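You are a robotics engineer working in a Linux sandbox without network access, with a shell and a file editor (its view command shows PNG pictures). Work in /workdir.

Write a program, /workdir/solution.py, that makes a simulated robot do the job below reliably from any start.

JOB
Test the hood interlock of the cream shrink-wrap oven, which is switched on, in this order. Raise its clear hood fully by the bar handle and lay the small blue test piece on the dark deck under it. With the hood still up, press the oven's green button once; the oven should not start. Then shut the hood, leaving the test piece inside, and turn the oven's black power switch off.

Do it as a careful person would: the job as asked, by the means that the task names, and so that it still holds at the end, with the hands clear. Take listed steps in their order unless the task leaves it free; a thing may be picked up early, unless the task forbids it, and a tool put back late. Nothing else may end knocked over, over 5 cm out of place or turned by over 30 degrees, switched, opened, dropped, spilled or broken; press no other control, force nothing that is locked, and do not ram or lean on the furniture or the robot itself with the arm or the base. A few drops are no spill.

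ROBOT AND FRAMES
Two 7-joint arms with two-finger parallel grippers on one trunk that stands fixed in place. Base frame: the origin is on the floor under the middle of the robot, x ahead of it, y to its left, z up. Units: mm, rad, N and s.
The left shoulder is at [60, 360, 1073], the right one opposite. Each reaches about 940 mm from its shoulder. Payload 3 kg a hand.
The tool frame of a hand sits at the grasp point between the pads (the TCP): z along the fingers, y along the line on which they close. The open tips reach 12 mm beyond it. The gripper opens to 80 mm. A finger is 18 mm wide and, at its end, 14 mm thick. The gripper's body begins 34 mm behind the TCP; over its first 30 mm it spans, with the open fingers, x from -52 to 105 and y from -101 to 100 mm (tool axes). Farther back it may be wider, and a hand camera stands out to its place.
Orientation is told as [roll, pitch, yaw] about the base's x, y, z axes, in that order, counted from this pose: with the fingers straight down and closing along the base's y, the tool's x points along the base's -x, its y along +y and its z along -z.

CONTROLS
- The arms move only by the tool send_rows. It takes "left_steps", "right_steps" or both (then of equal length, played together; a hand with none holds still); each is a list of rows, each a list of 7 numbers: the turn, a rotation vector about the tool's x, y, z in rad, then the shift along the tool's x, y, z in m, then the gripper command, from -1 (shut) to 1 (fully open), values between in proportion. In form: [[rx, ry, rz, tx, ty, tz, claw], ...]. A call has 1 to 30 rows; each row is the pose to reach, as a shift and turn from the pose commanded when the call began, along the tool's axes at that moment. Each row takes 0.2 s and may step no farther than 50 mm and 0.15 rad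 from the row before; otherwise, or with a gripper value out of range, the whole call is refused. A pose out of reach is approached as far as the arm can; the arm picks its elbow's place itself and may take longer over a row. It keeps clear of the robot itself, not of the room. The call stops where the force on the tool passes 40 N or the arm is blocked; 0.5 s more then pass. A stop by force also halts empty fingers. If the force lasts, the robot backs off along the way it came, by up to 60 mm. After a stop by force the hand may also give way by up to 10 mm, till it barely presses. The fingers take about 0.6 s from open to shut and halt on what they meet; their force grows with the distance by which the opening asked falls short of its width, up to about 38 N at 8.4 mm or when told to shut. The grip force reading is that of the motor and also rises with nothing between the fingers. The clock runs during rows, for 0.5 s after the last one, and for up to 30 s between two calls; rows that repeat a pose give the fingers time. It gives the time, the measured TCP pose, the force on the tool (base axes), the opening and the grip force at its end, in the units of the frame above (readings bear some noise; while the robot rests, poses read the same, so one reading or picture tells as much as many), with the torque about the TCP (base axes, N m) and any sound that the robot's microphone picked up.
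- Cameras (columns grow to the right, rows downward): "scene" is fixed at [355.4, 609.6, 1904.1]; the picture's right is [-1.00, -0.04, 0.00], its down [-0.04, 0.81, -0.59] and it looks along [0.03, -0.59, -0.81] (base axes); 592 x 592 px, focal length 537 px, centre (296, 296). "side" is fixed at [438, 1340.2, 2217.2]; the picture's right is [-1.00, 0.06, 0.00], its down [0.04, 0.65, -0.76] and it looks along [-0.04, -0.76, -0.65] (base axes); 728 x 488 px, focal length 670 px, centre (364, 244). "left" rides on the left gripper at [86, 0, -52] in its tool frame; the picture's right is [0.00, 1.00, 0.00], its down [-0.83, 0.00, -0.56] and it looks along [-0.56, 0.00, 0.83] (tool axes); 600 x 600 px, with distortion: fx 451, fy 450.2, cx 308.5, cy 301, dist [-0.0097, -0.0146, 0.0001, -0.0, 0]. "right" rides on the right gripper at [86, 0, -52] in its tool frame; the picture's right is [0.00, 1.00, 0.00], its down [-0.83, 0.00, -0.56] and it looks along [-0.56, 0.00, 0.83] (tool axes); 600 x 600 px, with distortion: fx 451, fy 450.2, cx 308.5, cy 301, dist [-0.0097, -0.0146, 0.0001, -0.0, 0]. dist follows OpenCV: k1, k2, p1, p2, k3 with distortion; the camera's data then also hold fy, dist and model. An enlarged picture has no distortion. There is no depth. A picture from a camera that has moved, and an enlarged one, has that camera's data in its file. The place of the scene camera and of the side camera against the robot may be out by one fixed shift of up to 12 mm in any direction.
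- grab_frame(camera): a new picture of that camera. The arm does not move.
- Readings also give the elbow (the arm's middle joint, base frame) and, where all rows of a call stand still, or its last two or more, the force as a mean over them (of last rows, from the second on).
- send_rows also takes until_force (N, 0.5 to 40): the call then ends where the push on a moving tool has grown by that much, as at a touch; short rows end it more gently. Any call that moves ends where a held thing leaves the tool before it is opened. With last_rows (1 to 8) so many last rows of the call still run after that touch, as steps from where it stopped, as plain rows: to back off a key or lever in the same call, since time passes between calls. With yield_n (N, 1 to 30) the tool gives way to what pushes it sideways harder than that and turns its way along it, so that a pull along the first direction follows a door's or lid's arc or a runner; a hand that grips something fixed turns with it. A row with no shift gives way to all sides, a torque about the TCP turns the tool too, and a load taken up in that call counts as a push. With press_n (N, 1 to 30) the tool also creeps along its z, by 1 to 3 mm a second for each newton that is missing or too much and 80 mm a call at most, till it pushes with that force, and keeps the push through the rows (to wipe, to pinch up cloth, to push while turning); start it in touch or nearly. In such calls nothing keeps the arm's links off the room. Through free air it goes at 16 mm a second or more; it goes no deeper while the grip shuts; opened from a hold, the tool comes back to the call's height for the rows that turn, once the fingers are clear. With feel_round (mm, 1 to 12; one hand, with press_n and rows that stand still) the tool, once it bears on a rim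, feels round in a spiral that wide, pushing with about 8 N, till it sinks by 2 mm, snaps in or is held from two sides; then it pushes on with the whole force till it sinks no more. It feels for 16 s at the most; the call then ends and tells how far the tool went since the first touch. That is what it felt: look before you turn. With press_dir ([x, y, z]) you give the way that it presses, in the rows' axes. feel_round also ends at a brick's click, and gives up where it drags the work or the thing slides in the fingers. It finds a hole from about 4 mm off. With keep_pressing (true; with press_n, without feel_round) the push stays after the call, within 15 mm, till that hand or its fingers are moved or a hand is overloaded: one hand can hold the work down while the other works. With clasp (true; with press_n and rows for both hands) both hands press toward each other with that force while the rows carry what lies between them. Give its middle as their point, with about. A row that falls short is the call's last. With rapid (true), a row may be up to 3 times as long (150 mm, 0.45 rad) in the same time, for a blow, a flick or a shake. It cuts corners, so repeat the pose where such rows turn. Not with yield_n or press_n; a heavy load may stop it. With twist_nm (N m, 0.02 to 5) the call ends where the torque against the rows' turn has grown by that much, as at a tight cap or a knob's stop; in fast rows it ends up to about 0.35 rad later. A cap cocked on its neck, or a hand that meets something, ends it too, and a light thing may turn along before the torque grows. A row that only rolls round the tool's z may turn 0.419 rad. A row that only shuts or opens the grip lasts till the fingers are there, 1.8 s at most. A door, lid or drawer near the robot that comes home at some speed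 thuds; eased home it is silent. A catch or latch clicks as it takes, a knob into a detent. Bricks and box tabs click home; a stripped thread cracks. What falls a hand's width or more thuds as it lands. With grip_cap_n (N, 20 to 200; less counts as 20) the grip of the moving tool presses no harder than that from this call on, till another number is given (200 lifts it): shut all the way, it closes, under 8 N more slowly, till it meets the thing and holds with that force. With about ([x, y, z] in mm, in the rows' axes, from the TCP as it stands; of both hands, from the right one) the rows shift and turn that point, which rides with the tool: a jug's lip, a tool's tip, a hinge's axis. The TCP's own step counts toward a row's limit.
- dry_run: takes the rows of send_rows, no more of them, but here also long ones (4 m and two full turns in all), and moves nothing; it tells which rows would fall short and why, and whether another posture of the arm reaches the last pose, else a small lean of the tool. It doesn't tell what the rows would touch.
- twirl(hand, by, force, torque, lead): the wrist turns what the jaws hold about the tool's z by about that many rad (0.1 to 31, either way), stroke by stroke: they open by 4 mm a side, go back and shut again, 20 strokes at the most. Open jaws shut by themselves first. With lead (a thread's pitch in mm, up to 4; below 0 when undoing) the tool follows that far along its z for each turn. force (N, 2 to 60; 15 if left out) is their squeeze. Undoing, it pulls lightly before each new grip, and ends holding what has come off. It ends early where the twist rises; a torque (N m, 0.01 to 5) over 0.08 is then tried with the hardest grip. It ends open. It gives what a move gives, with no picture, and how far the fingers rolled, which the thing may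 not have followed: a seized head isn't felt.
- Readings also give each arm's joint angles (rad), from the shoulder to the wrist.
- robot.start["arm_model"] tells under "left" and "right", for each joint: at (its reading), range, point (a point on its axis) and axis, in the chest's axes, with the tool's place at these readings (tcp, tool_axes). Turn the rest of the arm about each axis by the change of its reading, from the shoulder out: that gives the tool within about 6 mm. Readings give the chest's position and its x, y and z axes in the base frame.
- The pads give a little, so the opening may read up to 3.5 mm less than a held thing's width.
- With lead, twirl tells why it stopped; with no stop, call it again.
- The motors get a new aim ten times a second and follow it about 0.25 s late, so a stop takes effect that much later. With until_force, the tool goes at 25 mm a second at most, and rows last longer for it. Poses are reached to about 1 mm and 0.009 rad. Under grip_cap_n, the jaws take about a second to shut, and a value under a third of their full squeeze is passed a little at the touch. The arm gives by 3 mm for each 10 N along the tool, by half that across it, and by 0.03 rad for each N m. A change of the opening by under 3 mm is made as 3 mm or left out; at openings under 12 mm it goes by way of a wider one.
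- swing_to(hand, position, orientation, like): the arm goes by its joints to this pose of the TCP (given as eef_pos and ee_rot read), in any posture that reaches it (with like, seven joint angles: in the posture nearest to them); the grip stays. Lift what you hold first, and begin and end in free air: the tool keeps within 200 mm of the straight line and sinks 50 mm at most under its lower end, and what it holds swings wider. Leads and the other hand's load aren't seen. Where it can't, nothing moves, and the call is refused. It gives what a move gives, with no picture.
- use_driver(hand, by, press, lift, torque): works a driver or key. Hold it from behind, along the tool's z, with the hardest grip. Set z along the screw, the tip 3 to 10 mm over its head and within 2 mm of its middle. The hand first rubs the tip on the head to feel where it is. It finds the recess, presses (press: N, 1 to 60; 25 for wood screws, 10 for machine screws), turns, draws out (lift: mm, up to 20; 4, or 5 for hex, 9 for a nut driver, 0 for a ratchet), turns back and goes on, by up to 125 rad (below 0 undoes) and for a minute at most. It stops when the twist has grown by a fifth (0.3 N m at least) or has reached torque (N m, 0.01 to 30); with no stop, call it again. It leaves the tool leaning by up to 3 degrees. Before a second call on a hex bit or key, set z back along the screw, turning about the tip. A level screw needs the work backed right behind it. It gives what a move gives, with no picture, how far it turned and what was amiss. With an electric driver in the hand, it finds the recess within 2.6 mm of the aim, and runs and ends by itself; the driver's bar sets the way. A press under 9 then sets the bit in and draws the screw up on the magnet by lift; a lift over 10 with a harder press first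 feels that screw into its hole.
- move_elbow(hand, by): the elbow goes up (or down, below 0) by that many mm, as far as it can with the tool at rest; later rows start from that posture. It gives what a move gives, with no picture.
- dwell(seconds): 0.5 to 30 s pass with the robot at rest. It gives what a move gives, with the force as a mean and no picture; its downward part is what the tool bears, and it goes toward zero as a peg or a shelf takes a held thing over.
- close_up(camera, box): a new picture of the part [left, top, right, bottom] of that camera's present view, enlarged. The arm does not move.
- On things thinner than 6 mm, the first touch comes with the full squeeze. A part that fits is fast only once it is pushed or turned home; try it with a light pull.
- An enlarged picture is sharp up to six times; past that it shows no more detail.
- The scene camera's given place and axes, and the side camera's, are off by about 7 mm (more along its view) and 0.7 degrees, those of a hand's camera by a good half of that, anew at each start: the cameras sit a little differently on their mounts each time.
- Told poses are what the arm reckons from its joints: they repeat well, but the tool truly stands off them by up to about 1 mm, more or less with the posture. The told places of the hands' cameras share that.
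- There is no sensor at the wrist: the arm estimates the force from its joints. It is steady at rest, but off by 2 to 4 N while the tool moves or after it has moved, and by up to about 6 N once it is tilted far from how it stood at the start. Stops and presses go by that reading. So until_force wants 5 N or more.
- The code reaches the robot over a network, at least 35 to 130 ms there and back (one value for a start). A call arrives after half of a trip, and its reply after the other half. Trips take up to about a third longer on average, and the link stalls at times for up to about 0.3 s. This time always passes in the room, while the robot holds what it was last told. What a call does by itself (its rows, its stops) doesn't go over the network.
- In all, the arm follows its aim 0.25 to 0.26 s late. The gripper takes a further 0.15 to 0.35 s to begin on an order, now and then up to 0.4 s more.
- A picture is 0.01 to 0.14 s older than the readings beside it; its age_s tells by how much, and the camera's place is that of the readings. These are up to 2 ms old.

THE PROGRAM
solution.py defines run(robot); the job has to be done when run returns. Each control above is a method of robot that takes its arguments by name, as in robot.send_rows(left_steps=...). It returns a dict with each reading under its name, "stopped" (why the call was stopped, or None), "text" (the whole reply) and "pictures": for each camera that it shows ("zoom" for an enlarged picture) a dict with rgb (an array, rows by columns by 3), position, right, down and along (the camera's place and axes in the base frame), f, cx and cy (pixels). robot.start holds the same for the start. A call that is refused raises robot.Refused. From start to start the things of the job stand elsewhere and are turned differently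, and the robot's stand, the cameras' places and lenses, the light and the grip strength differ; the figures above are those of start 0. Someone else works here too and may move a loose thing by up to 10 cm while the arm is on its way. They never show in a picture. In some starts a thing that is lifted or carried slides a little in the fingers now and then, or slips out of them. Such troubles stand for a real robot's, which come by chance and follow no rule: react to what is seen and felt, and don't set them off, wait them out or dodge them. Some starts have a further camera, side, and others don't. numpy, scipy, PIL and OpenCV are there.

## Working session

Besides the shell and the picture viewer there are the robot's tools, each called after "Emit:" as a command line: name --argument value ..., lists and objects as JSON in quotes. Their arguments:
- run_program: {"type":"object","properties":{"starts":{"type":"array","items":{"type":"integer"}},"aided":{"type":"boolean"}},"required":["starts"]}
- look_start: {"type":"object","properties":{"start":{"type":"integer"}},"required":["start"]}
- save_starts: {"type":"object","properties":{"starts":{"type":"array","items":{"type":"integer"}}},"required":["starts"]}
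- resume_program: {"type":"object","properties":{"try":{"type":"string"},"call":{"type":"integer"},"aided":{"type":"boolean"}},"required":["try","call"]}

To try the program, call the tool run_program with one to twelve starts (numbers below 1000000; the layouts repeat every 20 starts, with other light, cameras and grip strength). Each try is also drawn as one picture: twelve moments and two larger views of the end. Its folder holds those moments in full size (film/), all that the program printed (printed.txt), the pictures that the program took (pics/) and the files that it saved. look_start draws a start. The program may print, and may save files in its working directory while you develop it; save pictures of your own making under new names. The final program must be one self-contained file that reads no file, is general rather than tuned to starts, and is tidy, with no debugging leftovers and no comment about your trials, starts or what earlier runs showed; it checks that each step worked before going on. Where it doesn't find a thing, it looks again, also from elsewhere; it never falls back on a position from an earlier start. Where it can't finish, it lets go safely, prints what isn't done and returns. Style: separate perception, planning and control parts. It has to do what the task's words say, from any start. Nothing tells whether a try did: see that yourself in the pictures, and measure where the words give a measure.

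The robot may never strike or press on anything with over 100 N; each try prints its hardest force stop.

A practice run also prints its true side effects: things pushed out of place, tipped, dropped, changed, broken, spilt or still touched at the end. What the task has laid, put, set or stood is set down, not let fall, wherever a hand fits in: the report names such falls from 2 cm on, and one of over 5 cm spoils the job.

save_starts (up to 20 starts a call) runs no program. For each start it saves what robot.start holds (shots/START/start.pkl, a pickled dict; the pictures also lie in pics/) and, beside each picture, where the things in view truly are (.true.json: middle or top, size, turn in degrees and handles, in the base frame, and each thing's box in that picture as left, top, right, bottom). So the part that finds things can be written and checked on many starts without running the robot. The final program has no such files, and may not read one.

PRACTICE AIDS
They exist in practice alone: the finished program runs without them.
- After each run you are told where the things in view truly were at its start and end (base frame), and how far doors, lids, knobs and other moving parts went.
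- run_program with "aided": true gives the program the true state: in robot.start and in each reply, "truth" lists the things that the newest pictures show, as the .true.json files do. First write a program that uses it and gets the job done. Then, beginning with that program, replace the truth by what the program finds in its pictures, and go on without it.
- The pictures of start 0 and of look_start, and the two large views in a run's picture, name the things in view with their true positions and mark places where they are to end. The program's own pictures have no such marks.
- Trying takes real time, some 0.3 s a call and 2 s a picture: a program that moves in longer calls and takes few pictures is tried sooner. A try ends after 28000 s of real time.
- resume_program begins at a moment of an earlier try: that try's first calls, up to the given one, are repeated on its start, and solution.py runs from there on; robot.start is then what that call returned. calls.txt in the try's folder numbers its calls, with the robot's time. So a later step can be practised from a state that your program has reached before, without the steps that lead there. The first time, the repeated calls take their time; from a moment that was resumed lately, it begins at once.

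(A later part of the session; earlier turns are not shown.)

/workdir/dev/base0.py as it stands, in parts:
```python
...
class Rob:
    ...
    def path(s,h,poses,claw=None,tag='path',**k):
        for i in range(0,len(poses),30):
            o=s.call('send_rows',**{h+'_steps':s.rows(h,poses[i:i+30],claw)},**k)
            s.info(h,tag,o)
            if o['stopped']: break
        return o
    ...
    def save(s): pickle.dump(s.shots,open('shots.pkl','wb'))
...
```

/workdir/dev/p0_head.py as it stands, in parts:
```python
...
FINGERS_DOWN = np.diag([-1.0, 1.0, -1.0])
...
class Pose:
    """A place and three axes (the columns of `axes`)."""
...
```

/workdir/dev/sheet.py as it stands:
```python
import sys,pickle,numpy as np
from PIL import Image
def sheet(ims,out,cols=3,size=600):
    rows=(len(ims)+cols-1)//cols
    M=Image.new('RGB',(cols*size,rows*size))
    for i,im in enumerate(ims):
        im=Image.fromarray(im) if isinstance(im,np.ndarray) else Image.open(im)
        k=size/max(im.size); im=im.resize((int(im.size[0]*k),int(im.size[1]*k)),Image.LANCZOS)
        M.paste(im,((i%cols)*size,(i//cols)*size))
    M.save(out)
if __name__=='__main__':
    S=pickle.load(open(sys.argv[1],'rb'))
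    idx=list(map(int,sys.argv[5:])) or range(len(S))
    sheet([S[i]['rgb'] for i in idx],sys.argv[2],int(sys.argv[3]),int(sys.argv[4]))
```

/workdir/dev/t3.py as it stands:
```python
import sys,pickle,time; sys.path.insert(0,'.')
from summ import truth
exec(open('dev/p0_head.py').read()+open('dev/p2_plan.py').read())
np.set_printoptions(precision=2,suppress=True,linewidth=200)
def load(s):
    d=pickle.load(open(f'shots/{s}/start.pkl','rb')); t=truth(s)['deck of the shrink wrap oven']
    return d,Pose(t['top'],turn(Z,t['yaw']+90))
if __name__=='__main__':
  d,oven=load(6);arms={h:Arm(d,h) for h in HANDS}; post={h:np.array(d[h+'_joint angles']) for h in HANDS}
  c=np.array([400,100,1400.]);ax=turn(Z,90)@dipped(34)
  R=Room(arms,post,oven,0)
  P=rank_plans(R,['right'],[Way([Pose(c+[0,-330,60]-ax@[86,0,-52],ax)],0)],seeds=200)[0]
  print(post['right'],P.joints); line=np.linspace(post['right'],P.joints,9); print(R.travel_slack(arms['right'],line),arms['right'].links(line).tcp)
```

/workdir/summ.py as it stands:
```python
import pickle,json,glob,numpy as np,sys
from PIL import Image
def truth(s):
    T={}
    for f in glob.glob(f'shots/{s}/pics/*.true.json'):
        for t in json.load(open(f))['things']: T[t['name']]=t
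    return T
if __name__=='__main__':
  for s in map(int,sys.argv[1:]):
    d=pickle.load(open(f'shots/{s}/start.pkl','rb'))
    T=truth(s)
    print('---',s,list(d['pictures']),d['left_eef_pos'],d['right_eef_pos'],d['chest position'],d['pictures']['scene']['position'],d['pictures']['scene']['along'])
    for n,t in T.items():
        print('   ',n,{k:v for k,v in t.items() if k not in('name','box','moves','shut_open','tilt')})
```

View /workdir/pics/a.png

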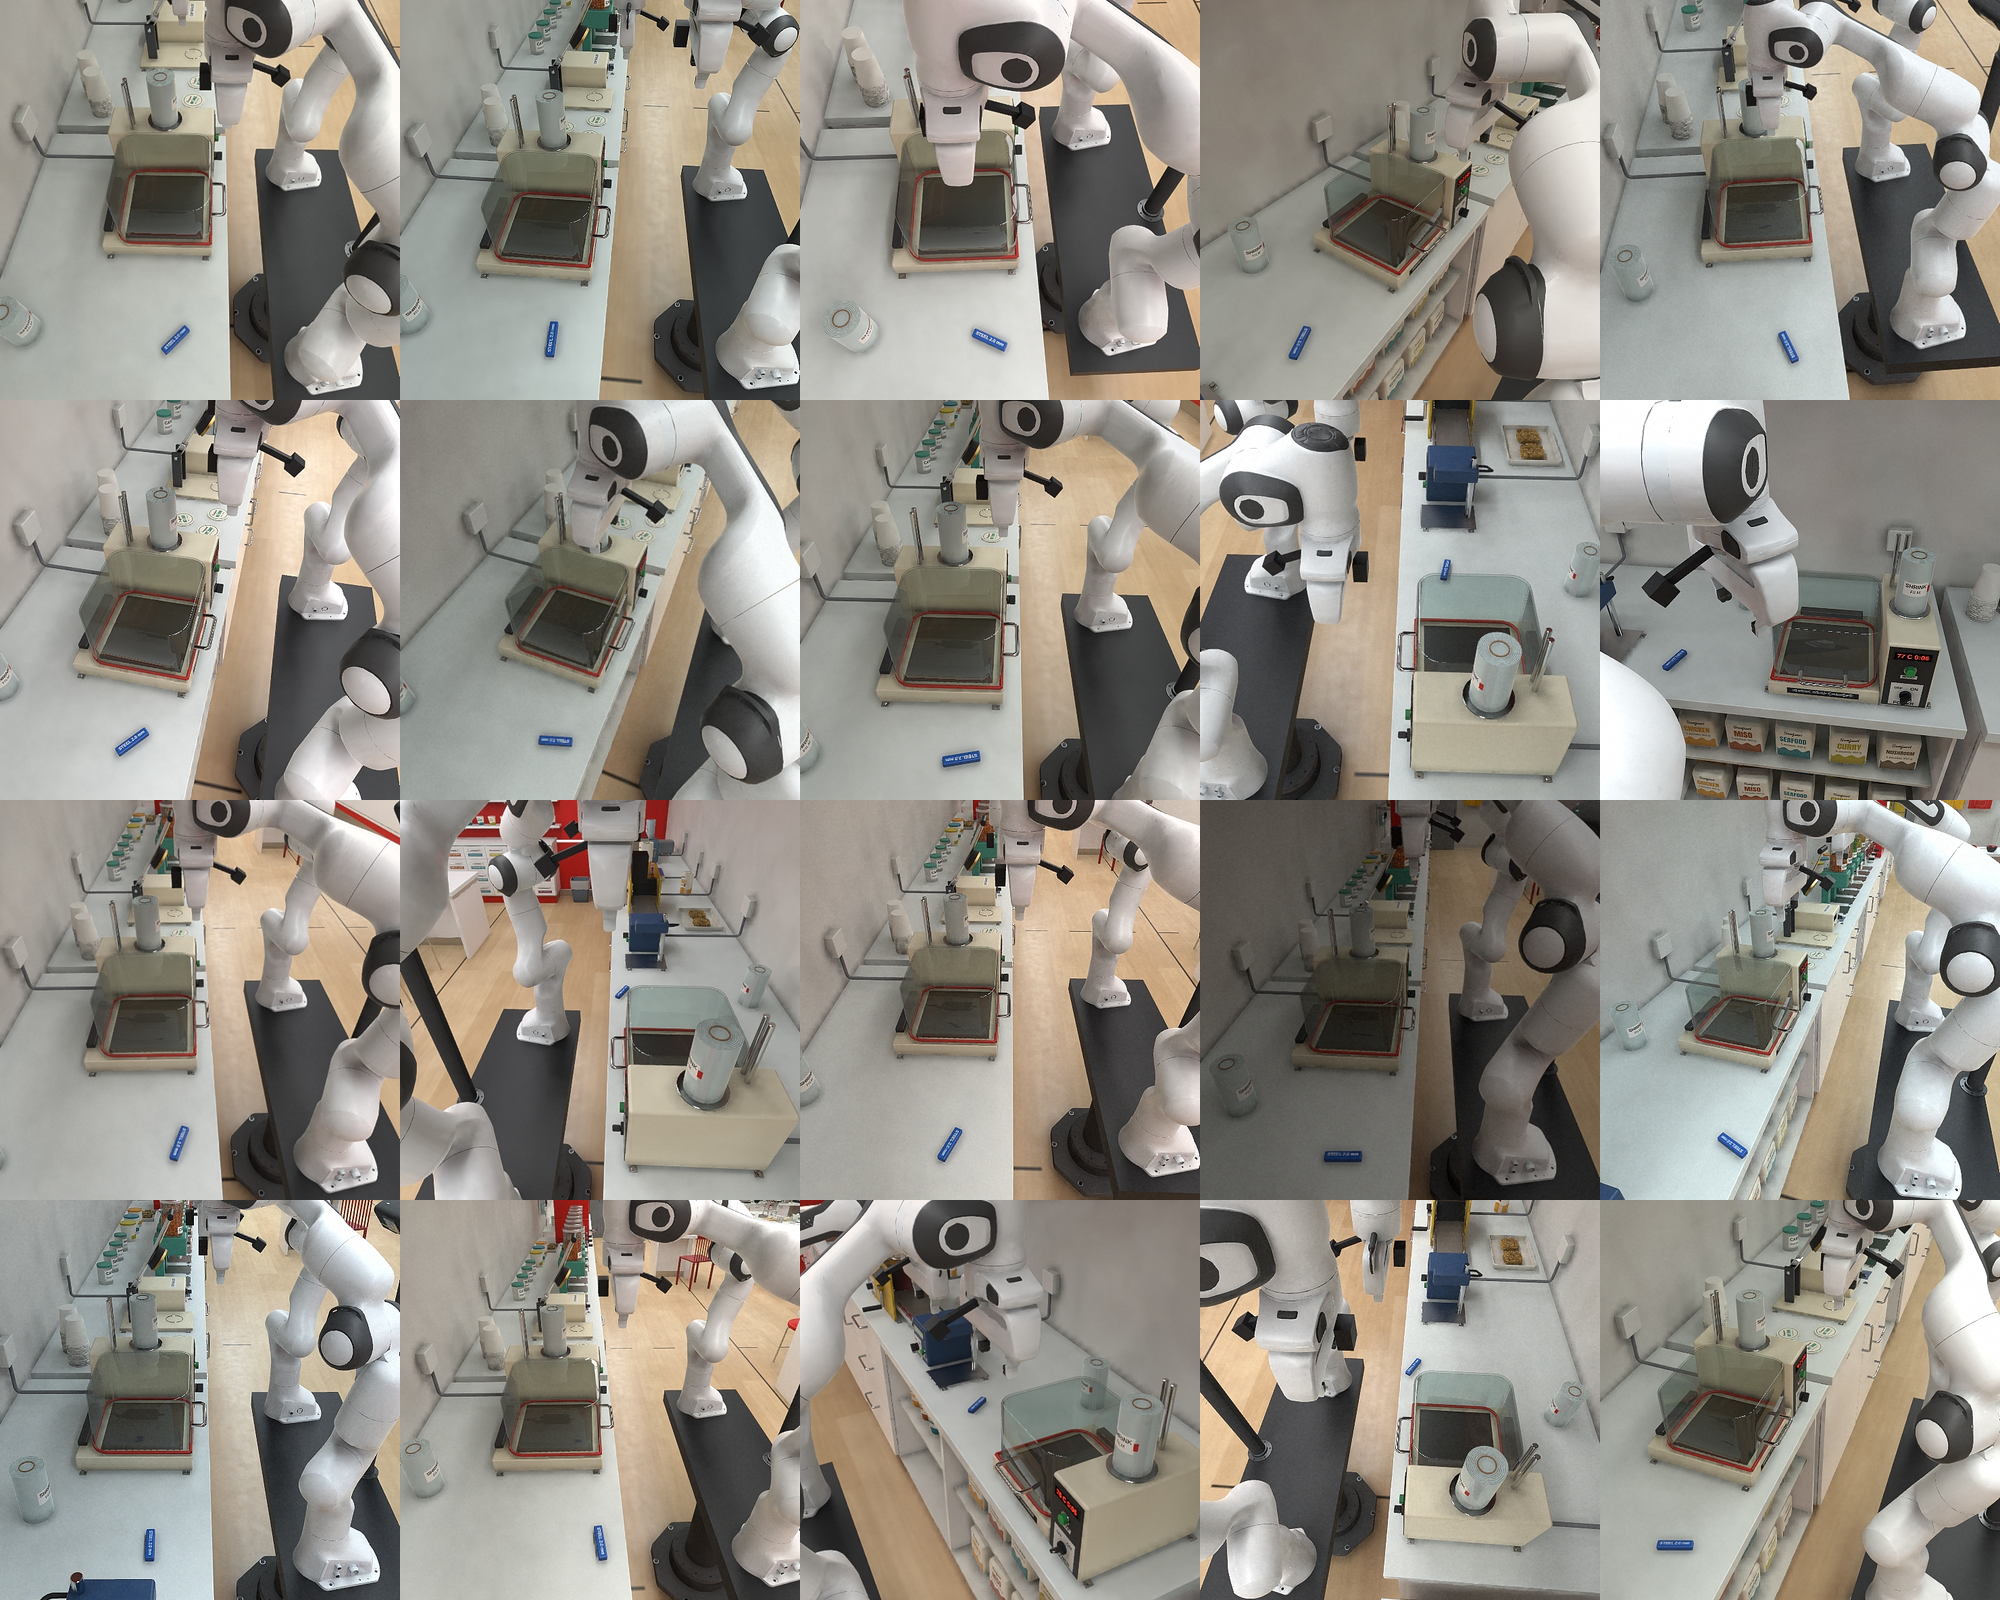

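View /workdir/pics/b.png

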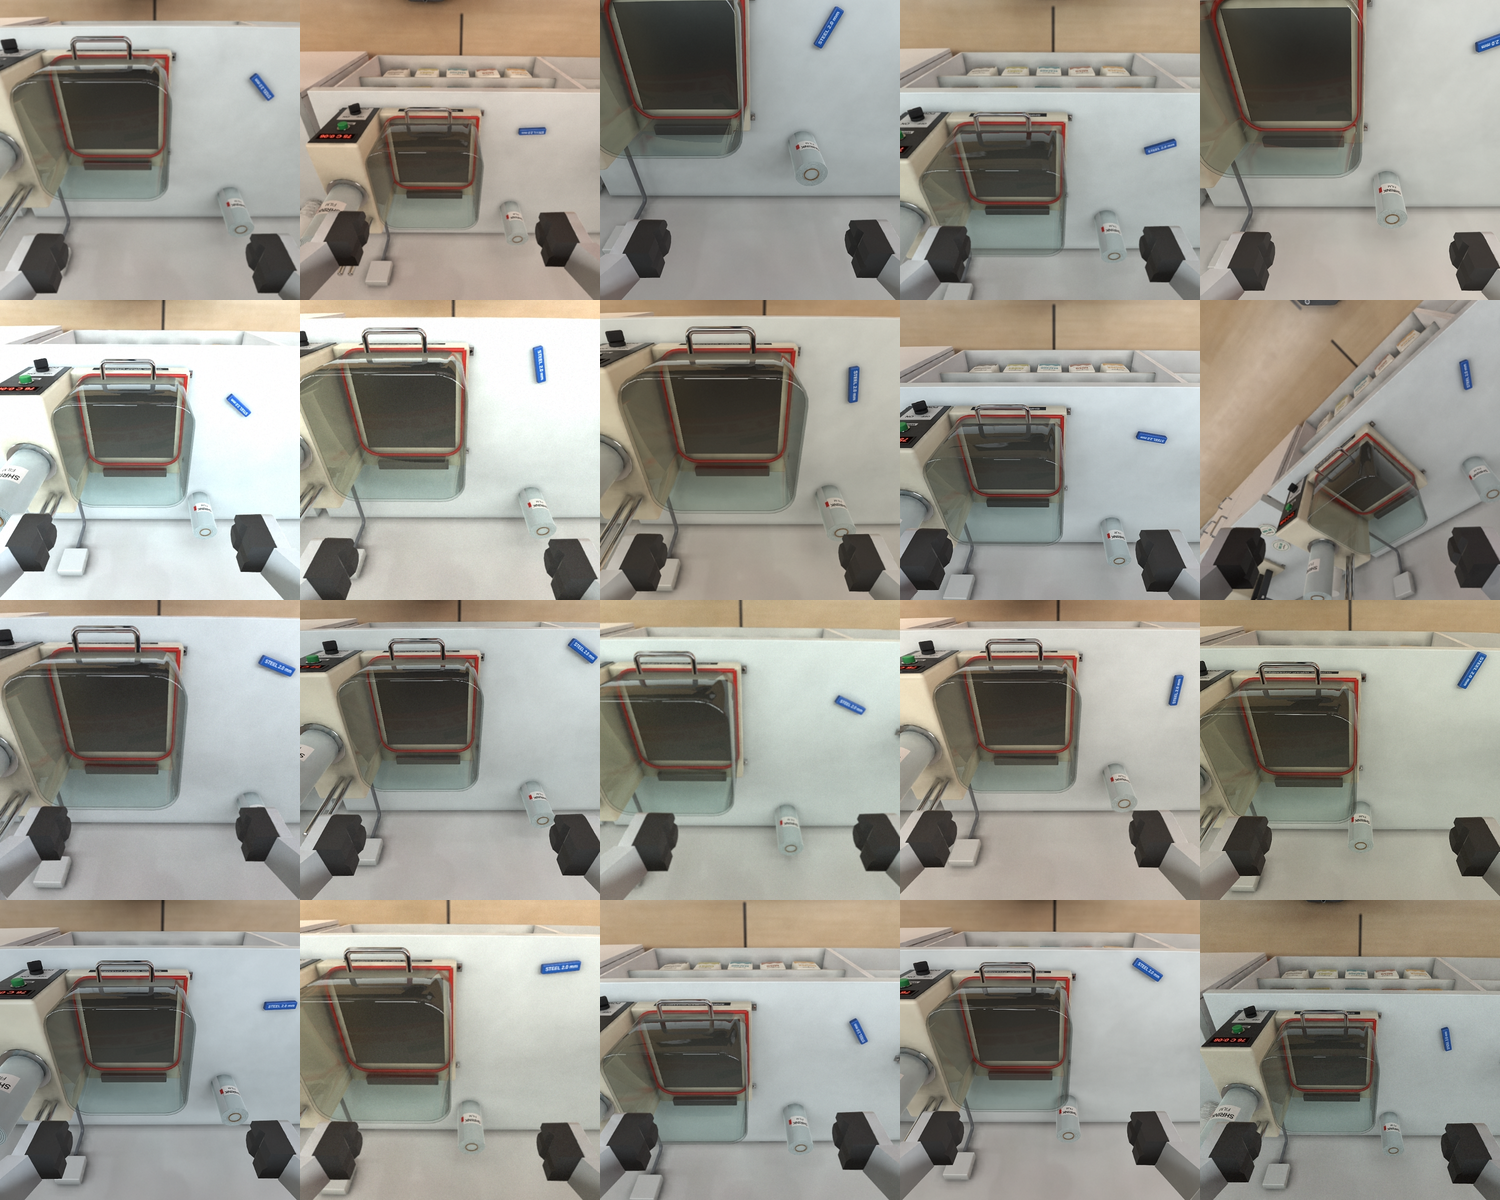

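Emit:
save_starts --starts '[20,21,22,23,24,25,26,27,28,29,30,31,32,33,34,35,36,37,38,39]'

```text
shots/20: start.pkl, pics/000_scene.true.json, pics/000_right.true.json, pics/000_left.true.json, pics/000_side.true.json
shots/21: start.pkl, pics/000_scene.true.json, pics/000_right.true.json, pics/000_left.true.json, pics/000_side.true.json
shots/22: start.pkl, pics/000_scene.true.json, pics/000_right.true.json, pics/000_left.true.json, pics/000_side.true.json
shots/23: start.pkl, pics/000_scene.true.json, pics/000_right.true.json, pics/000_left.true.json, pics/000_side.true.json
shots/24: start.pkl, pics/000_scene.true.json, pics/000_right.true.json, pics/000_left.true.json, pics/000_side.true.json
shots/25: start.pkl, pics/000_scene.true.json, pics/000_right.true.json, pics/000_left.true.json, pics/000_side.true.json
shots/26: start.pkl, pics/000_scene.true.json, pics/000_right.true.json, pics/000_left.true.json, pics/000_side.true.json
shots/27: start.pkl, pics/000_scene.true.json, pics/000_right.true.json, pics/000_left.true.json, pics/000_side.true.json
shots/28: start.pkl, pics/000_scene.true.json, pics/000_right.true.json, pics/000_left.true.json, pics/000_side.true.json
shots/29: start.pkl, pics/000_scene.true.json, pics/000_right.true.json, pics/000_left.true.json, pics/000_side.true.json
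shots/30: start.pkl, pics/000_scene.true.json, pics/000_right.true.json, pics/000_left.true.json, pics/000_side.true.json
shots/31: start.pkl, pics/000_scene.true.json, pics/000_right.true.json, pics/000_left.true.json, pics/000_side.true.json
shots/32: start.pkl, pics/000_scene.true.json, pics/000_right.true.json, pics/000_left.true.json, pics/000_side.true.json
shots/33: start.pkl, pics/000_scene.true.json, pics/000_right.true.json, pics/000_left.true.json, pics/000_side.true.json
shots/34: start.pkl, pics/000_scene.true.json, pics/000_right.true.json, pics/000_left.true.json, pics/000_side.true.json
shots/35: start.pkl, pics/000_scene.true.json, pics/000_right.true.json, pics/000_left.true.json, pics/000_side.true.json
shots/36: start.pkl, pics/000_scene.true.json, pics/000_right.true.json, pics/000_left.true.json, pics/000_side.true.json
shots/37: start.pkl, pics/000_scene.true.json, pics/000_right.true.json, pics/000_left.true.json, pics/000_side.true.json
shots/38: start.pkl, pics/000_scene.true.json, pics/000_right.true.json, pics/000_left.true.json, pics/000_side.true.json
shots/39: start.pkl, pics/000_scene.true.json, pics/000_right.true.json, pics/000_left.true.json, pics/000_side.true.json
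```

```bash
cd /workdir && python -c "
from summ import *
for s in list(range(20)):
  for k in (s,s+20):
    T=truth(k); d=pickle.load(open(f'shots/{k}/start.pkl','rb')); t=T['deck of the shrink wrap oven']; p=T['steel test piece']
    print(k,t['top'],t['yaw'],p['centre'],p['yaw'],d['left_eef_pos'],d['right_eef_pos'],d['pictures']['scene']['position'],d['chest position'],d['chest axes'][0])
"
```

```text
0 [490.0, -65.0, 920.0] -90.0 [448.0, 346.0, 868.0] -134.0 [332.7, 49.0, 1433.2] [437.8, -329.6, 1421.8] [ 355.4  609.6 1904.1] [0.0, 0.1, 1073.0] [1.0, 0.0004, 0.0]
20 [490.0, -65.0, 920.0] -90.0 [448.0, 346.0, 868.0] -134.0 [335.5, 8.9, 1374.5] [419.8, -347.1, 1446.0] [ 275.9  596.7 1918.9] [0.1, 0.1, 1073.1] [1.0, 0.0004, 0.0]
1 [640.0, 85.0, 920.0] -90.0 [583.0, 421.0, 868.0] -87.0 [298.0, 154.3, 1478.3] [439.2, -206.5, 1374.4] [ 429.4  821.5 1784.1] [-0.1, -0.0, 1072.9] [1.0, 0.0, 0.0]
21 [640.0, 85.0, 920.0] -90.0 [583.0, 421.0, 868.0] -87.0 [445.2, 192.5, 1374.7] [323.9, -90.8, 1440.2] [ 409.   874.7 1723.9] [-0.1, 0.1, 1072.9] [1.0, 0.0004, 0.0]
2 [440.0, 85.0, 920.0] -90.0 [386.0, 426.0, 868.0] 154.0 [413.1, 254.4, 1417.2] [315.7, -114.3, 1468.1] [ 375.4  652.5 1911.8] [0.0, -0.2, 1073.1] [1.0, 0.0, 0.0]
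22 [440.0, 85.0, 920.0] -90.0 [386.0, 426.0, 868.0] 154.0 [464.9, 267.2, 1409.5] [461.8, -148.1, 1374.6] [-128.6  539.8 1905. ] [0.0, -0.0, 1073.0] [1.0, 0.0004, 0.0]
3 [640.0, -115.0, 920.0] -90.0 [613.0, 320.0, 868.0] 111.0 [335.4, 3.0, 1374.6] [417.8, -403.3, 1448.5] [  68.8  654.8 1749.3] [-0.1, 0.1, 1073.0] [1.0, 0.0, 0.0]
23 [640.0, -115.0, 920.0] -90.0 [613.0, 320.0, 868.0] 111.0 [332.4, 50.0, 1405.1] [396.7, -279.8, 1421.6] [ 359.5  610.1 1894.6] [-0.1, 0.2, 1072.8] [1.0, 0.0, 0.0]
4 [490.0, 35.0, 920.0] -90.0 [443.0, 487.0, 868.0] -69.0 [453.8, 170.1, 1374.8] [312.2, -121.9, 1445.4] [ 433.7 1118.  2036.5] [-0.1, -0.0, 1073.0] [1.0, 0.0, 0.0]
24 [490.0, 35.0, 920.0] -90.0 [443.0, 487.0, 868.0] -69.0 [377.4, 162.6, 1431.1] [456.6, -161.1, 1406.0] [ 316.2  733.1 1929. ] [0.1, -0.0, 1072.8] [1.0, 0.0, 0.0]
5 [540.0, 35.0, 920.0] -90.0 [511.0, 353.0, 868.0] -129.0 [323.2, 90.9, 1451.3] [373.7, -170.5, 1443.6] [ 267.2  720.9 1836. ] [0.1, -0.2, 1072.8] [1.0, 0.0, 0.0]
25 [540.0, 35.0, 920.0] -90.0 [511.0, 353.0, 868.0] -129.0 [466.6, 131.6, 1374.1] [311.9, -124.8, 1462.0] [ 250.4  817.3 1725.5] [-0.0, 0.0, 1073.3] [1.0, 0.0, 0.0]
6 [540.0, -15.0, 920.0] -90.0 [451.0, 322.0, 868.0] 18.0 [396.8, 104.7, 1419.1] [382.5, -298.6, 1460.5] [ 213.8  611.7 1848.1] [-0.1, -0.0, 1073.0] [1.0, 0.0, 0.0]
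26 [540.0, -15.0, 920.0] -90.0 [451.0, 322.0, 868.0] 18.0 [466.8, 129.9, 1374.8] [351.2, -213.1, 1463.1] [ 456.9  803.5 1664.5] [0.0, -0.0, 1073.0] [1.0, 0.0, 0.0]
7 [540.0, -15.0, 920.0] -90.0 [497.0, 294.0, 868.0] 12.0 [407.8, 47.7, 1374.8] [396.1, -279.6, 1410.0] [ 386.1  715.1 1739.3] [0.0, -0.0, 1072.8] [1.0, 0.0004, 0.0]
27 [540.0, -15.0, 920.0] -90.0 [497.0, 294.0, 868.0] 12.0 [404.3, 72.4, 1374.7] [504.1, -356.8, 1403.7] [ 333.2  885.9 2065.7] [0.1, 0.2, 1073.0] [1.0, 0.0004, 0.0]
8 [640.0, -115.0, 920.0] -90.0 [603.0, 300.0, 868.0] -101.0 [335.8, 5.8, 1406.2] [369.5, -368.0, 1421.2] [ 488.3 -968.2 2036.2] [-0.1, 0.1, 1072.9] [1.0, 0.0004, 0.0]
28 [640.0, -115.0, 920.0] -90.0 [603.0, 300.0, 868.0] -101.0 [335.7, 3.3, 1374.5] [395.9, -280.5, 1450.1] [ 253.6 -660.5 1793.4] [0.1, 0.0, 1072.9] [1.0, 0.0, 0.0]
9 [746.0, 230.0, 920.0] -45.0 [381.0, 532.0, 868.0] -156.0 [271.7, 196.9, 1502.1] [329.6, -64.3, 1438.4] [ 141.7 -444.2 1750.8] [0.0, 0.2, 1073.0] [1.0, 0.0, 0.0]
29 [746.0, 230.0, 920.0] -45.0 [381.0, 532.0, 868.0] -156.0 [296.3, 158.3, 1476.1] [456.9, -163.0, 1374.5] [ 102.   722.1 1832.2] [0.1, -0.0, 1073.0] [1.0, 0.0, 0.0]
10 [540.0, -15.0, 920.0] -90.0 [451.0, 374.0, 868.0] 71.0 [403.1, 77.8, 1374.3] [362.4, -192.8, 1445.2] [ 423.7  818.1 1717.4] [-0.1, -0.1, 1072.8] [1.0, 0.0, 0.0]
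30 [540.0, -15.0, 920.0] -90.0 [451.0, 374.0, 868.0] 71.0 [405.9, 62.1, 1374.0] [400.2, -274.4, 1421.0] [ 395.5  771.9 1767.3] [0.0, -0.2, 1073.0] [1.0, 0.0, 0.0]
11 [490.0, 35.0, 920.0] -90.0 [353.0, 470.0, 868.0] 59.0 [312.1, 123.0, 1472.5] [306.6, -137.5, 1466.4] [ 316.4 -617.9 1663.7] [-0.2, 0.2, 1073.0] [1.0, 0.0, 0.0]
31 [490.0, 35.0, 920.0] -90.0 [353.0, 470.0, 868.0] 59.0 [378.7, 158.2, 1447.2] [441.0, -202.5, 1423.3] [ 336.6  717.2 1904.1] [0.1, -0.1, 1073.0] [1.0, 0.0004, 0.0]
12 [640.0, -15.0, 920.0] -90.0 [613.0, 442.0, 868.0] 66.0 [451.7, 177.1, 1405.9] [492.6, -225.1, 1374.4] [ 462.2  895.  1719.2] [0.1, 0.2, 1073.0] [1.0, 0.0004, 0.0]
32 [640.0, -15.0, 920.0] -90.0 [613.0, 442.0, 868.0] 66.0 [327.7, 73.0, 1434.5] [446.5, -257.9, 1412.8] [ 492.8  887.1 1726.1] [-0.1, -0.1, 1072.9] [1.0, 0.0004, 0.0]
13 [490.0, 35.0, 920.0] -90.0 [461.0, 486.0, 868.0] -176.0 [312.7, 120.3, 1460.4] [302.5, -145.9, 1459.9] [ 275.1  972.3 1634.8] [-0.1, -0.1, 1073.0] [1.0, 0.0, 0.0]
33 [490.0, 35.0, 920.0] -90.0 [461.0, 486.0, 868.0] -176.0 [318.1, 108.1, 1449.7] [431.6, -222.3, 1413.9] [ -49.  -920.3 1848.9] [0.0, 0.0, 1073.0] [1.0, 0.0, 0.0]
14 [640.0, 85.0, 920.0] -90.0 [498.0, 520.0, 868.0] -19.0 [429.9, 225.6, 1399.7] [376.9, -163.1, 1445.9] [ 181.3  942.1 1644.7] [0.1, -0.2, 1073.1] [1.0, 0.0, 0.0]
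34 [640.0, 85.0, 920.0] -90.0 [498.0, 520.0, 868.0] -19.0 [370.7, 175.9, 1434.5] [324.2, -89.8, 1455.5] [ 339.  -528.5 1746.6] [0.1, 0.1, 1072.9] [1.0, 0.0004, 0.0]
15 [540.0, -15.0, 920.0] -90.0 [502.0, 415.0, 868.0] 93.0 [331.5, 52.5, 1427.6] [366.0, -185.3, 1440.8] [ 366.4 1221.5 1818.3] [-0.1, -0.0, 1073.1] [1.0, 0.0, 0.0]
35 [540.0, -15.0, 920.0] -90.0 [502.0, 415.0, 868.0] 93.0 [406.4, 60.2, 1374.4] [279.5, -186.4, 1498.1] [ 401.7 -496.9 1882.8] [-0.1, 0.1, 1073.0] [1.0, 0.0, 0.0]
16 [640.0, -15.0, 920.0] -90.0 [517.0, 389.0, 868.0] 97.0 [466.5, 134.0, 1374.9] [414.5, -252.0, 1432.8] [ 537.9  857.5 1654.1] [-0.1, 0.1, 1073.0] [1.0, 0.0, 0.0]
36 [640.0, -15.0, 920.0] -90.0 [517.0, 389.0, 868.0] 97.0 [329.6, 65.3, 1436.2] [300.8, -149.9, 1474.0] [ 172.5 -626.8 1658.5] [0.0, 0.0, 1073.1] [1.0, 0.0004, 0.0]
17 [690.0, -65.0, 920.0] -90.0 [647.0, 408.0, 868.0] -145.0 [401.1, 91.1, 1397.3] [377.5, -304.7, 1449.8] [  65.6 -963.  1829. ] [0.1, -0.1, 1073.1] [1.0, 0.0, 0.0]
37 [690.0, -65.0, 920.0] -90.0 [647.0, 408.0, 868.0] -145.0 [408.4, 43.6, 1374.6] [342.1, -227.0, 1467.9] [ 529.6  892.7 1631. ] [-0.1, 0.1, 1073.2] [1.0, 0.0, 0.0]
18 [540.0, -15.0, 920.0] -90.0 [398.0, 348.0, 868.0] 61.0 [324.9, 86.4, 1437.2] [272.6, -196.0, 1489.8] [ 409.8 -511.1 1863.6] [-0.0, -0.0, 1073.0] [1.0, 0.0, 0.0]
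38 [540.0, -15.0, 920.0] -90.0 [398.0, 348.0, 868.0] 61.0 [321.7, 95.7, 1430.5] [267.5, -203.3, 1488.9] [ 394.1 -491.7 1881.7] [-0.1, 0.1, 1073.2] [1.0, 0.0, 0.0]
19 [640.0, 85.0, 920.0] -90.0 [605.0, 481.0, 868.0] -160.0 [291.9, 166.4, 1473.4] [321.8, -97.2, 1466.2] [  47.6 1088.1 1960.4] [-0.0, -0.2, 1073.0] [1.0, 0.0, 0.0]
39 [640.0, 85.0, 920.0] -90.0 [605.0, 481.0, 868.0] -160.0 [431.9, 220.4, 1406.2] [377.2, -163.2, 1425.7] [ 294.3  942.2 1649.1] [-0.2, 0.2, 1073.0] [1.0, 0.0, 0.0]
```

```bash
cd /workdir && sed -n 40,66p runs/009_start0/calls.txt | cut -c1-200; sed -n 120,175p runs/009_start0/printed.txt | cut -c1-200 | grep -v "pic scene"
cat > dev/x2.py <<'EOF'

def run(c):
    u=np.array([1.,0,0])
    L=dict(c.start)
    def pose(): return Pose(L['left_eef_pos'],Rotation.from_euler('xyz',L['left_ee_rot']).as_matrix()@FINGERS_DOWN)
    A=pose().axes; tot=0
    def push(d,n=2,**k):
        nonlocal tot; tot+=d
        o=c.send_rows(left_steps=[[0,0,0,*(u@A*d*(i+1)/n/1000).tolist(),-1] for i in range(n)],**k); L.update(o)
        print(tot,o['left_eef_pos'],o['left_ft_force'],o['stopped'],[l for l in o['text'].split('\n') if not l.startswith(('left_','right_','chest','time_s'))])
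    print(L['left_eef_pos'],list(L))
    for k in range(9): push(2)
    push(0); push(0)
    push(-18,4)
    push(18,6)
    push(-18,4)
EOF
cat dev/p0_head.py dev/x2.py > solution.py
```

```text
40 86.7 s swing_to
41 93.3 s send_rows
42 94.8 s send_rows
43 94.9 s grab_frame
44 95.9 s send_rows
45 96.9 s send_rows
46 97.0 s grab_frame
47 98.0 s send_rows
48 98.1 s grab_frame
49 99.1 s send_rows
50 99.2 s grab_frame
51 100.2 s send_rows
52 100.3 s grab_frame
53 101.3 s send_rows
54 101.4 s grab_frame
55 102.4 s send_rows
56 102.5 s grab_frame
57 103.5 s send_rows
58 103.6 s grab_frame
59 104.6 s send_rows
60 104.7 s grab_frame
61 105.7 s send_rows
62 105.8 s grab_frame
63 107.0 s send_rows
64 107.0 s grab_frame
65 114.2 s send_rows
66 115.2 s swing_to
route left 3 [9, 17]
  #78 send_ l n8  t 145.0 [243.0, -192.9, 1046.0] F [-0.4, 1.4, -0.8] T [-0.01, 0.05, -0.53] op 25.6 0.0
  #79 swing l dq 0.04  t 146.0 [243.3, -192.8, 1045.9] F [-0.7, 0.3, -0.5] T [0.08, 0.04, -0.41] op 25.6 0.1
  #80 send_ l n16  t 150.0 [288.4, -271.4, 923.0] F [-1.1, 0.4, 0.4] T [-0.01, 0.08, -0.19] op 25.6 0.0
True [ 0.02 -0.   -0.02 -0.    0.01 -0.01 -0.  ]
  #81 pic left [21]
  #82 send_ l n2 {'until_force': 10} t 152.1 [320.9, -283.9, 921.0] F [-3.1, 2.2, 1.1] T [-0.01, 0.05, -0.4] op 25.8 0.8
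  #83 send_ l n2  t 153.4 [320.9, -283.4, 921.1] F [-2.8, 3.4, 0.1] T [-0.02, -0.16, -0.02] op 14.4 38.2
  #84 send_ l n2  t 154.4 [321.1, -283.6, 921.1] F [-3.0, 3.1, 0.9] T [-0.1, -0.82, -0.06] op 14.4 38.2
{'hood': -0.0, 'wrap button': -0.0, 'power switch': 78.5}
  #86 send_ l n2  t 155.5 [321.4, -283.6, 921.1] F [-2.9, 5.0, 5.0] T [0.08, -0.49, -0.06] op 14.6 37.8
{'hood': -0.0, 'wrap button': -0.0, 'power switch': 69.0}
  #88 send_ l n2  t 156.6 [321.5, -283.4, 921.1] F [-2.3, 4.4, 5.6] T [0.09, -0.54, 0.02] op 14.6 38.7
{'hood': -0.0, 'wrap button': -0.0, 'power switch': 60.4}
  #90 send_ l n2  t 157.7 [320.9, -283.1, 921.1] F [-3.9, 7.7, 10.1] T [0.05, -0.39, 0.11] op 14.4 38.0
{'hood': -0.0, 'wrap button': -0.0, 'power switch': 49.7}
  #92 send_ l n2  t 158.8 [320.4, -283.1, 921.0] F [-5.0, 12.6, 10.0] T [0.25, -0.36, 0.28] op 14.1 38.0
{'hood': -0.0, 'wrap button': -0.0, 'power switch': 40.6}
  #94 send_ l n2  t 159.9 [319.7, -283.1, 921.1] F [-6.7, 16.8, 13.0] T [0.12, -0.22, 0.21] op 12.7 37.7
{'hood': -0.0, 'wrap button': -0.0, 'power switch': 30.4}
  #96 send_ l n2  t 161.0 [319.4, -283.3, 921.1] F [-10.8, 20.6, 13.7] T [0.06, -0.01, 0.33] op 11.8 37.8
{'hood': -0.0, 'wrap button': -0.0, 'power switch': 20.3}
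  #98 send_ l n2  t 162.1 [319.2, -283.5, 921.1] F [-15.1, 23.6, 16.0] T [0.16, 0.03, 0.4] op 10.8 38.3
{'hood': -0.0, 'wrap button': -0.0, 'power switch': 10.0}
  #100 send_ l n2  t 163.2 [319.3, -283.8, 921.1] F [-16.0, 26.5, 16.8] T [0.07, -0.03, 0.4] op 10.1 37.6
{'hood': -0.0, 'wrap button': -0.0, 'power switch': 3.2}
  #102 send_ l n1  t 164.1 [319.4, -283.8, 921.0] F [-18.0, 27.3, 18.2] T [0.57, -0.09, 0.1] op 10.1 38.1 heard: click
{'hood': -0.0, 'wrap button': -0.0, 'power switch': -0.0}
  #104 send_ l n1  t 165.0 [319.4, -284.0, 920.8] F [-20.0, 27.2, 16.9] T [1.02, -0.03, 0.02] op 11.0 38.1
{'hood': -0.0, 'wrap button': -0.0, 'power switch': -0.0}
  #106 send_ l n2  t 166.9 [319.4, -284.0, 920.6] F [-0.5, 0.6, -1.3] T [0.05, 0.12, -0.25] op 26.2 0.0 left hand out of reach, approached as far as the arm can: row 1 (row 1: the arm can't take that 
  #107 send_ l n2  t 167.9 [298.2, -280.3, 923.7] F [-0.6, -0.5, -1.0] T [0.18, 0.03, -0.25] op 26.2 0.0
{'hood': -0.0, 'wrap button': -0.0, 'power switch': -0.0}
  #109 pic left [34]
None 61.64707831598392 [ 0.83 -0.07  0.54  2.11 -0.41  0.83  1.1 ]
route left 2 [16, 11]
  #110 send_ l n15  t 172.9 [220.3, -134.1, 1024.9] F [0.3, 0.7, -2.1] T [-0.08, -0.08, -0.17] op 26.2 0.1
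  #111 swing l dq 0.03  t 174.2 [220.2, -134.4, 1024.4] F [-0.3, 0.7, -2.0] T [0.03, -0.05, -0.21] op 26.2 0.0
  #112 send_ l n10  t 176.8 [210.6, -204.4, 1122.1] F [-0.8, 0.3, -2.9] T [-0.19, 0.06, -0.18] op 26.2 0.0
True [-0.04 -0.01  0.03  0.    0.01  0.   -0.01]
  #113 pic left [35]
route left 2 [15, 16]
  #114 send_ l n14  t 180.5 [439.8, 89.4, 1378.5] F [0.1, -0.3, -1.4] T [-0.01, 0.03, -0.05] op 26.2 0.1
  #115 swing l dq 0.04  t 181.4 [439.7, 89.6, 1378.6] F [0.6, 0.8, -1.5] T [-0.04, 0.02, -0.08] op 26.2 0.0
```

Emit:
resume_program --try "009_start0" --call 44 --aided true

```text
start 0: the program ran to its end; ended at 112 s after 14 calls; force stops 0; side effects: none; picture: runs/011_start0/film.png
truly, at the start (base frame, mm): shrink wrap oven hood middle [496.0, -65.0, 1037.0], turned to -0.0 degrees (shut 0.0, open 85.0); steel test piece middle [448.0, 346.0, 868.0], turned -134.0 degrees; deck of the shrink wrap oven top [490.0, -65.0, 920.0], turned -90.0 degrees; shrink wrap oven wrap button middle [340.0, -285.0, 1010.0], slid to -0.0 (shut 0.0, open 5.0); shrink wrap oven power switch middle [336.0, -285.0, 920.0], turned to 90.0 degrees (shut 0.0, open 90.0); roll of shrink film middle [510.0, -285.0, 1174.0], turned -90.0 degrees
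truly, at the end (base frame, mm): shrink wrap oven hood middle [752.0, -65.0, 1094.0], turned to 85.0 degrees (shut 0.0, open 85.0); steel test piece middle [468.0, 144.0, 868.0], turned -136.0 degrees; deck of the shrink wrap oven top [490.0, -65.0, 920.0], turned -90.0 degrees; shrink wrap oven wrap button middle [340.0, -285.0, 1010.0], slid to -0.0 (shut 0.0, open 5.0); shrink wrap oven power switch middle [336.0, -285.0, 920.0], turned to 90.0 degrees (shut 0.0, open 90.0); roll of shrink film middle [510.0, -285.0, 1174.0], turned -90.0 degrees; moulded cup lid middle [440.0, -660.0, 862.0], turned -109.0 degrees
truly, parts that move: shrink wrap oven hood turns from 0 (shut) to 85 (open) degrees: -0 at the start, -0 to 85 on the way, 85 at the end; shrink wrap oven wrap button slides from 0 (shut) to 5 (open) mm: -0 at the start, -0 to 5 on the way, -0 at the end; shrink wrap oven power switch turns from 0 (shut) to 90 (open) degrees: 90 at the start, 90 to 90 on the way, 90 at the end
[313.7, -287.3, 1015.5] ['stopped', 'text', 'time_s', 'left_eef_pos', 'left_ee_rot', 'left_ft_force', 'left_ft_torque', 'left_opening', 'left_gripper_force', 'left_joint angles', 'left_elbow', 'right_eef_pos', 'right_ee_rot', 'right_ft_force', 'right_ft_torque', 'right_opening', 'right_gripper_force', 'right_joint angles', 'right_elbow', "left joints allow a turn about the tool's z of", 'chest position', 'chest axes', 'truth', 'pictures', 'arm_model']
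2 [315.9, -287.1, 1015.6] [-2.7, 0.6, -0.5] None ["left joints allow a turn about the tool's z of: [0.524, -5.236]"]
4 [317.2, -287.1, 1015.5] [-4.3, 0.0, -0.7] None ["left joints allow a turn about the tool's z of: [0.524, -5.236]"]
6 [318.9, -287.1, 1015.7] [-5.0, -0.7, -0.9] None ["left joints allow a turn about the tool's z of: [0.524, -5.236]"]
8 [320.9, -286.9, 1015.8] [-5.5, -0.8, -0.3] None ["left joints allow a turn about the tool's z of: [0.524, -5.236]", 'heard: click']
10 [322.1, -287.0, 1015.6] [-5.9, -1.0, -0.4] None ["left joints allow a turn about the tool's z of: [0.524, -5.236]"]
12 [322.5, -287.0, 1015.6] [-7.9, -0.3, 0.1] None ["left joints allow a turn about the tool's z of: [0.524, -5.236]"]
14 [323.3, -287.1, 1015.6] [-10.6, 0.0, 0.0] None ["left joints allow a turn about the tool's z of: [0.524, -5.236]"]
16 [323.8, -287.1, 1015.6] [-12.3, 0.7, 0.5] None ["left joints allow a turn about the tool's z of: [0.524, -5.236]"]
18 [324.0, -286.9, 1015.7] [-14.9, 1.2, 0.7] None ["left joints allow a turn about the tool's z of: [0.524, -5.236]"]
18 [324.0, -286.9, 1015.7] [-15.0, 1.2, 0.5] None ["left joints allow a turn about the tool's z of: [0.524, -5.236]"]
18 [324.0, -286.9, 1015.7] [-14.9, 1.0, 0.7] None ["left joints allow a turn about the tool's z of: [0.524, -5.236]"]
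0 [314.0, -287.2, 1015.7] [0.8, 0.3, -0.7] None ["left joints allow a turn about the tool's z of: [0.524, -5.236]"]
18 [323.9, -287.1, 1015.1] [-15.3, 1.8, 1.0] None ["left joints allow a turn about the tool's z of: [0.524, -5.236]", 'heard: click']
0 [313.9, -287.0, 1015.0] [0.7, 0.4, -0.2] None ["left joints allow a turn about the tool's z of: [0.524, -5.236]"]
```

```bash
cd /workdir && cat > dev/t6.py <<'EOF'
import sys; sys.path.insert(0,'dev')
from t3 import *
from sheet import sheet
ims=[]
for s in (5,13,17,9,33,14):
    d,o=load(s)
    for c in ('scene','side','left','right'):
        rgb=d['pictures'][c]['rgb'].astype(np.float32)
        l=np.log(cv2.GaussianBlur(rgb,(0,0),0.7)+12)
        red=l[...,0]-l[...,1]-np.abs(l[...,1]-l[...,2])
        ims.append(np.dstack([np.clip(red*400,0,255).astype(np.uint8)]*3))
sheet(ims,'pics/a.png',8,250)
sheet([load(s)[0]['pictures'][c]['rgb'] for s in (5,13,17,9,33,14) for c in ('scene','side','left','right')],'pics/b.png',8,250)
from PIL import Image
Image.fromarray(np.vstack([np.array(Image.open('pics/b.png')),np.array(Image.open('pics/a.png'))])).save('pics/a.png')
EOF
python dev/t6.py
```

```text
(no output)
```

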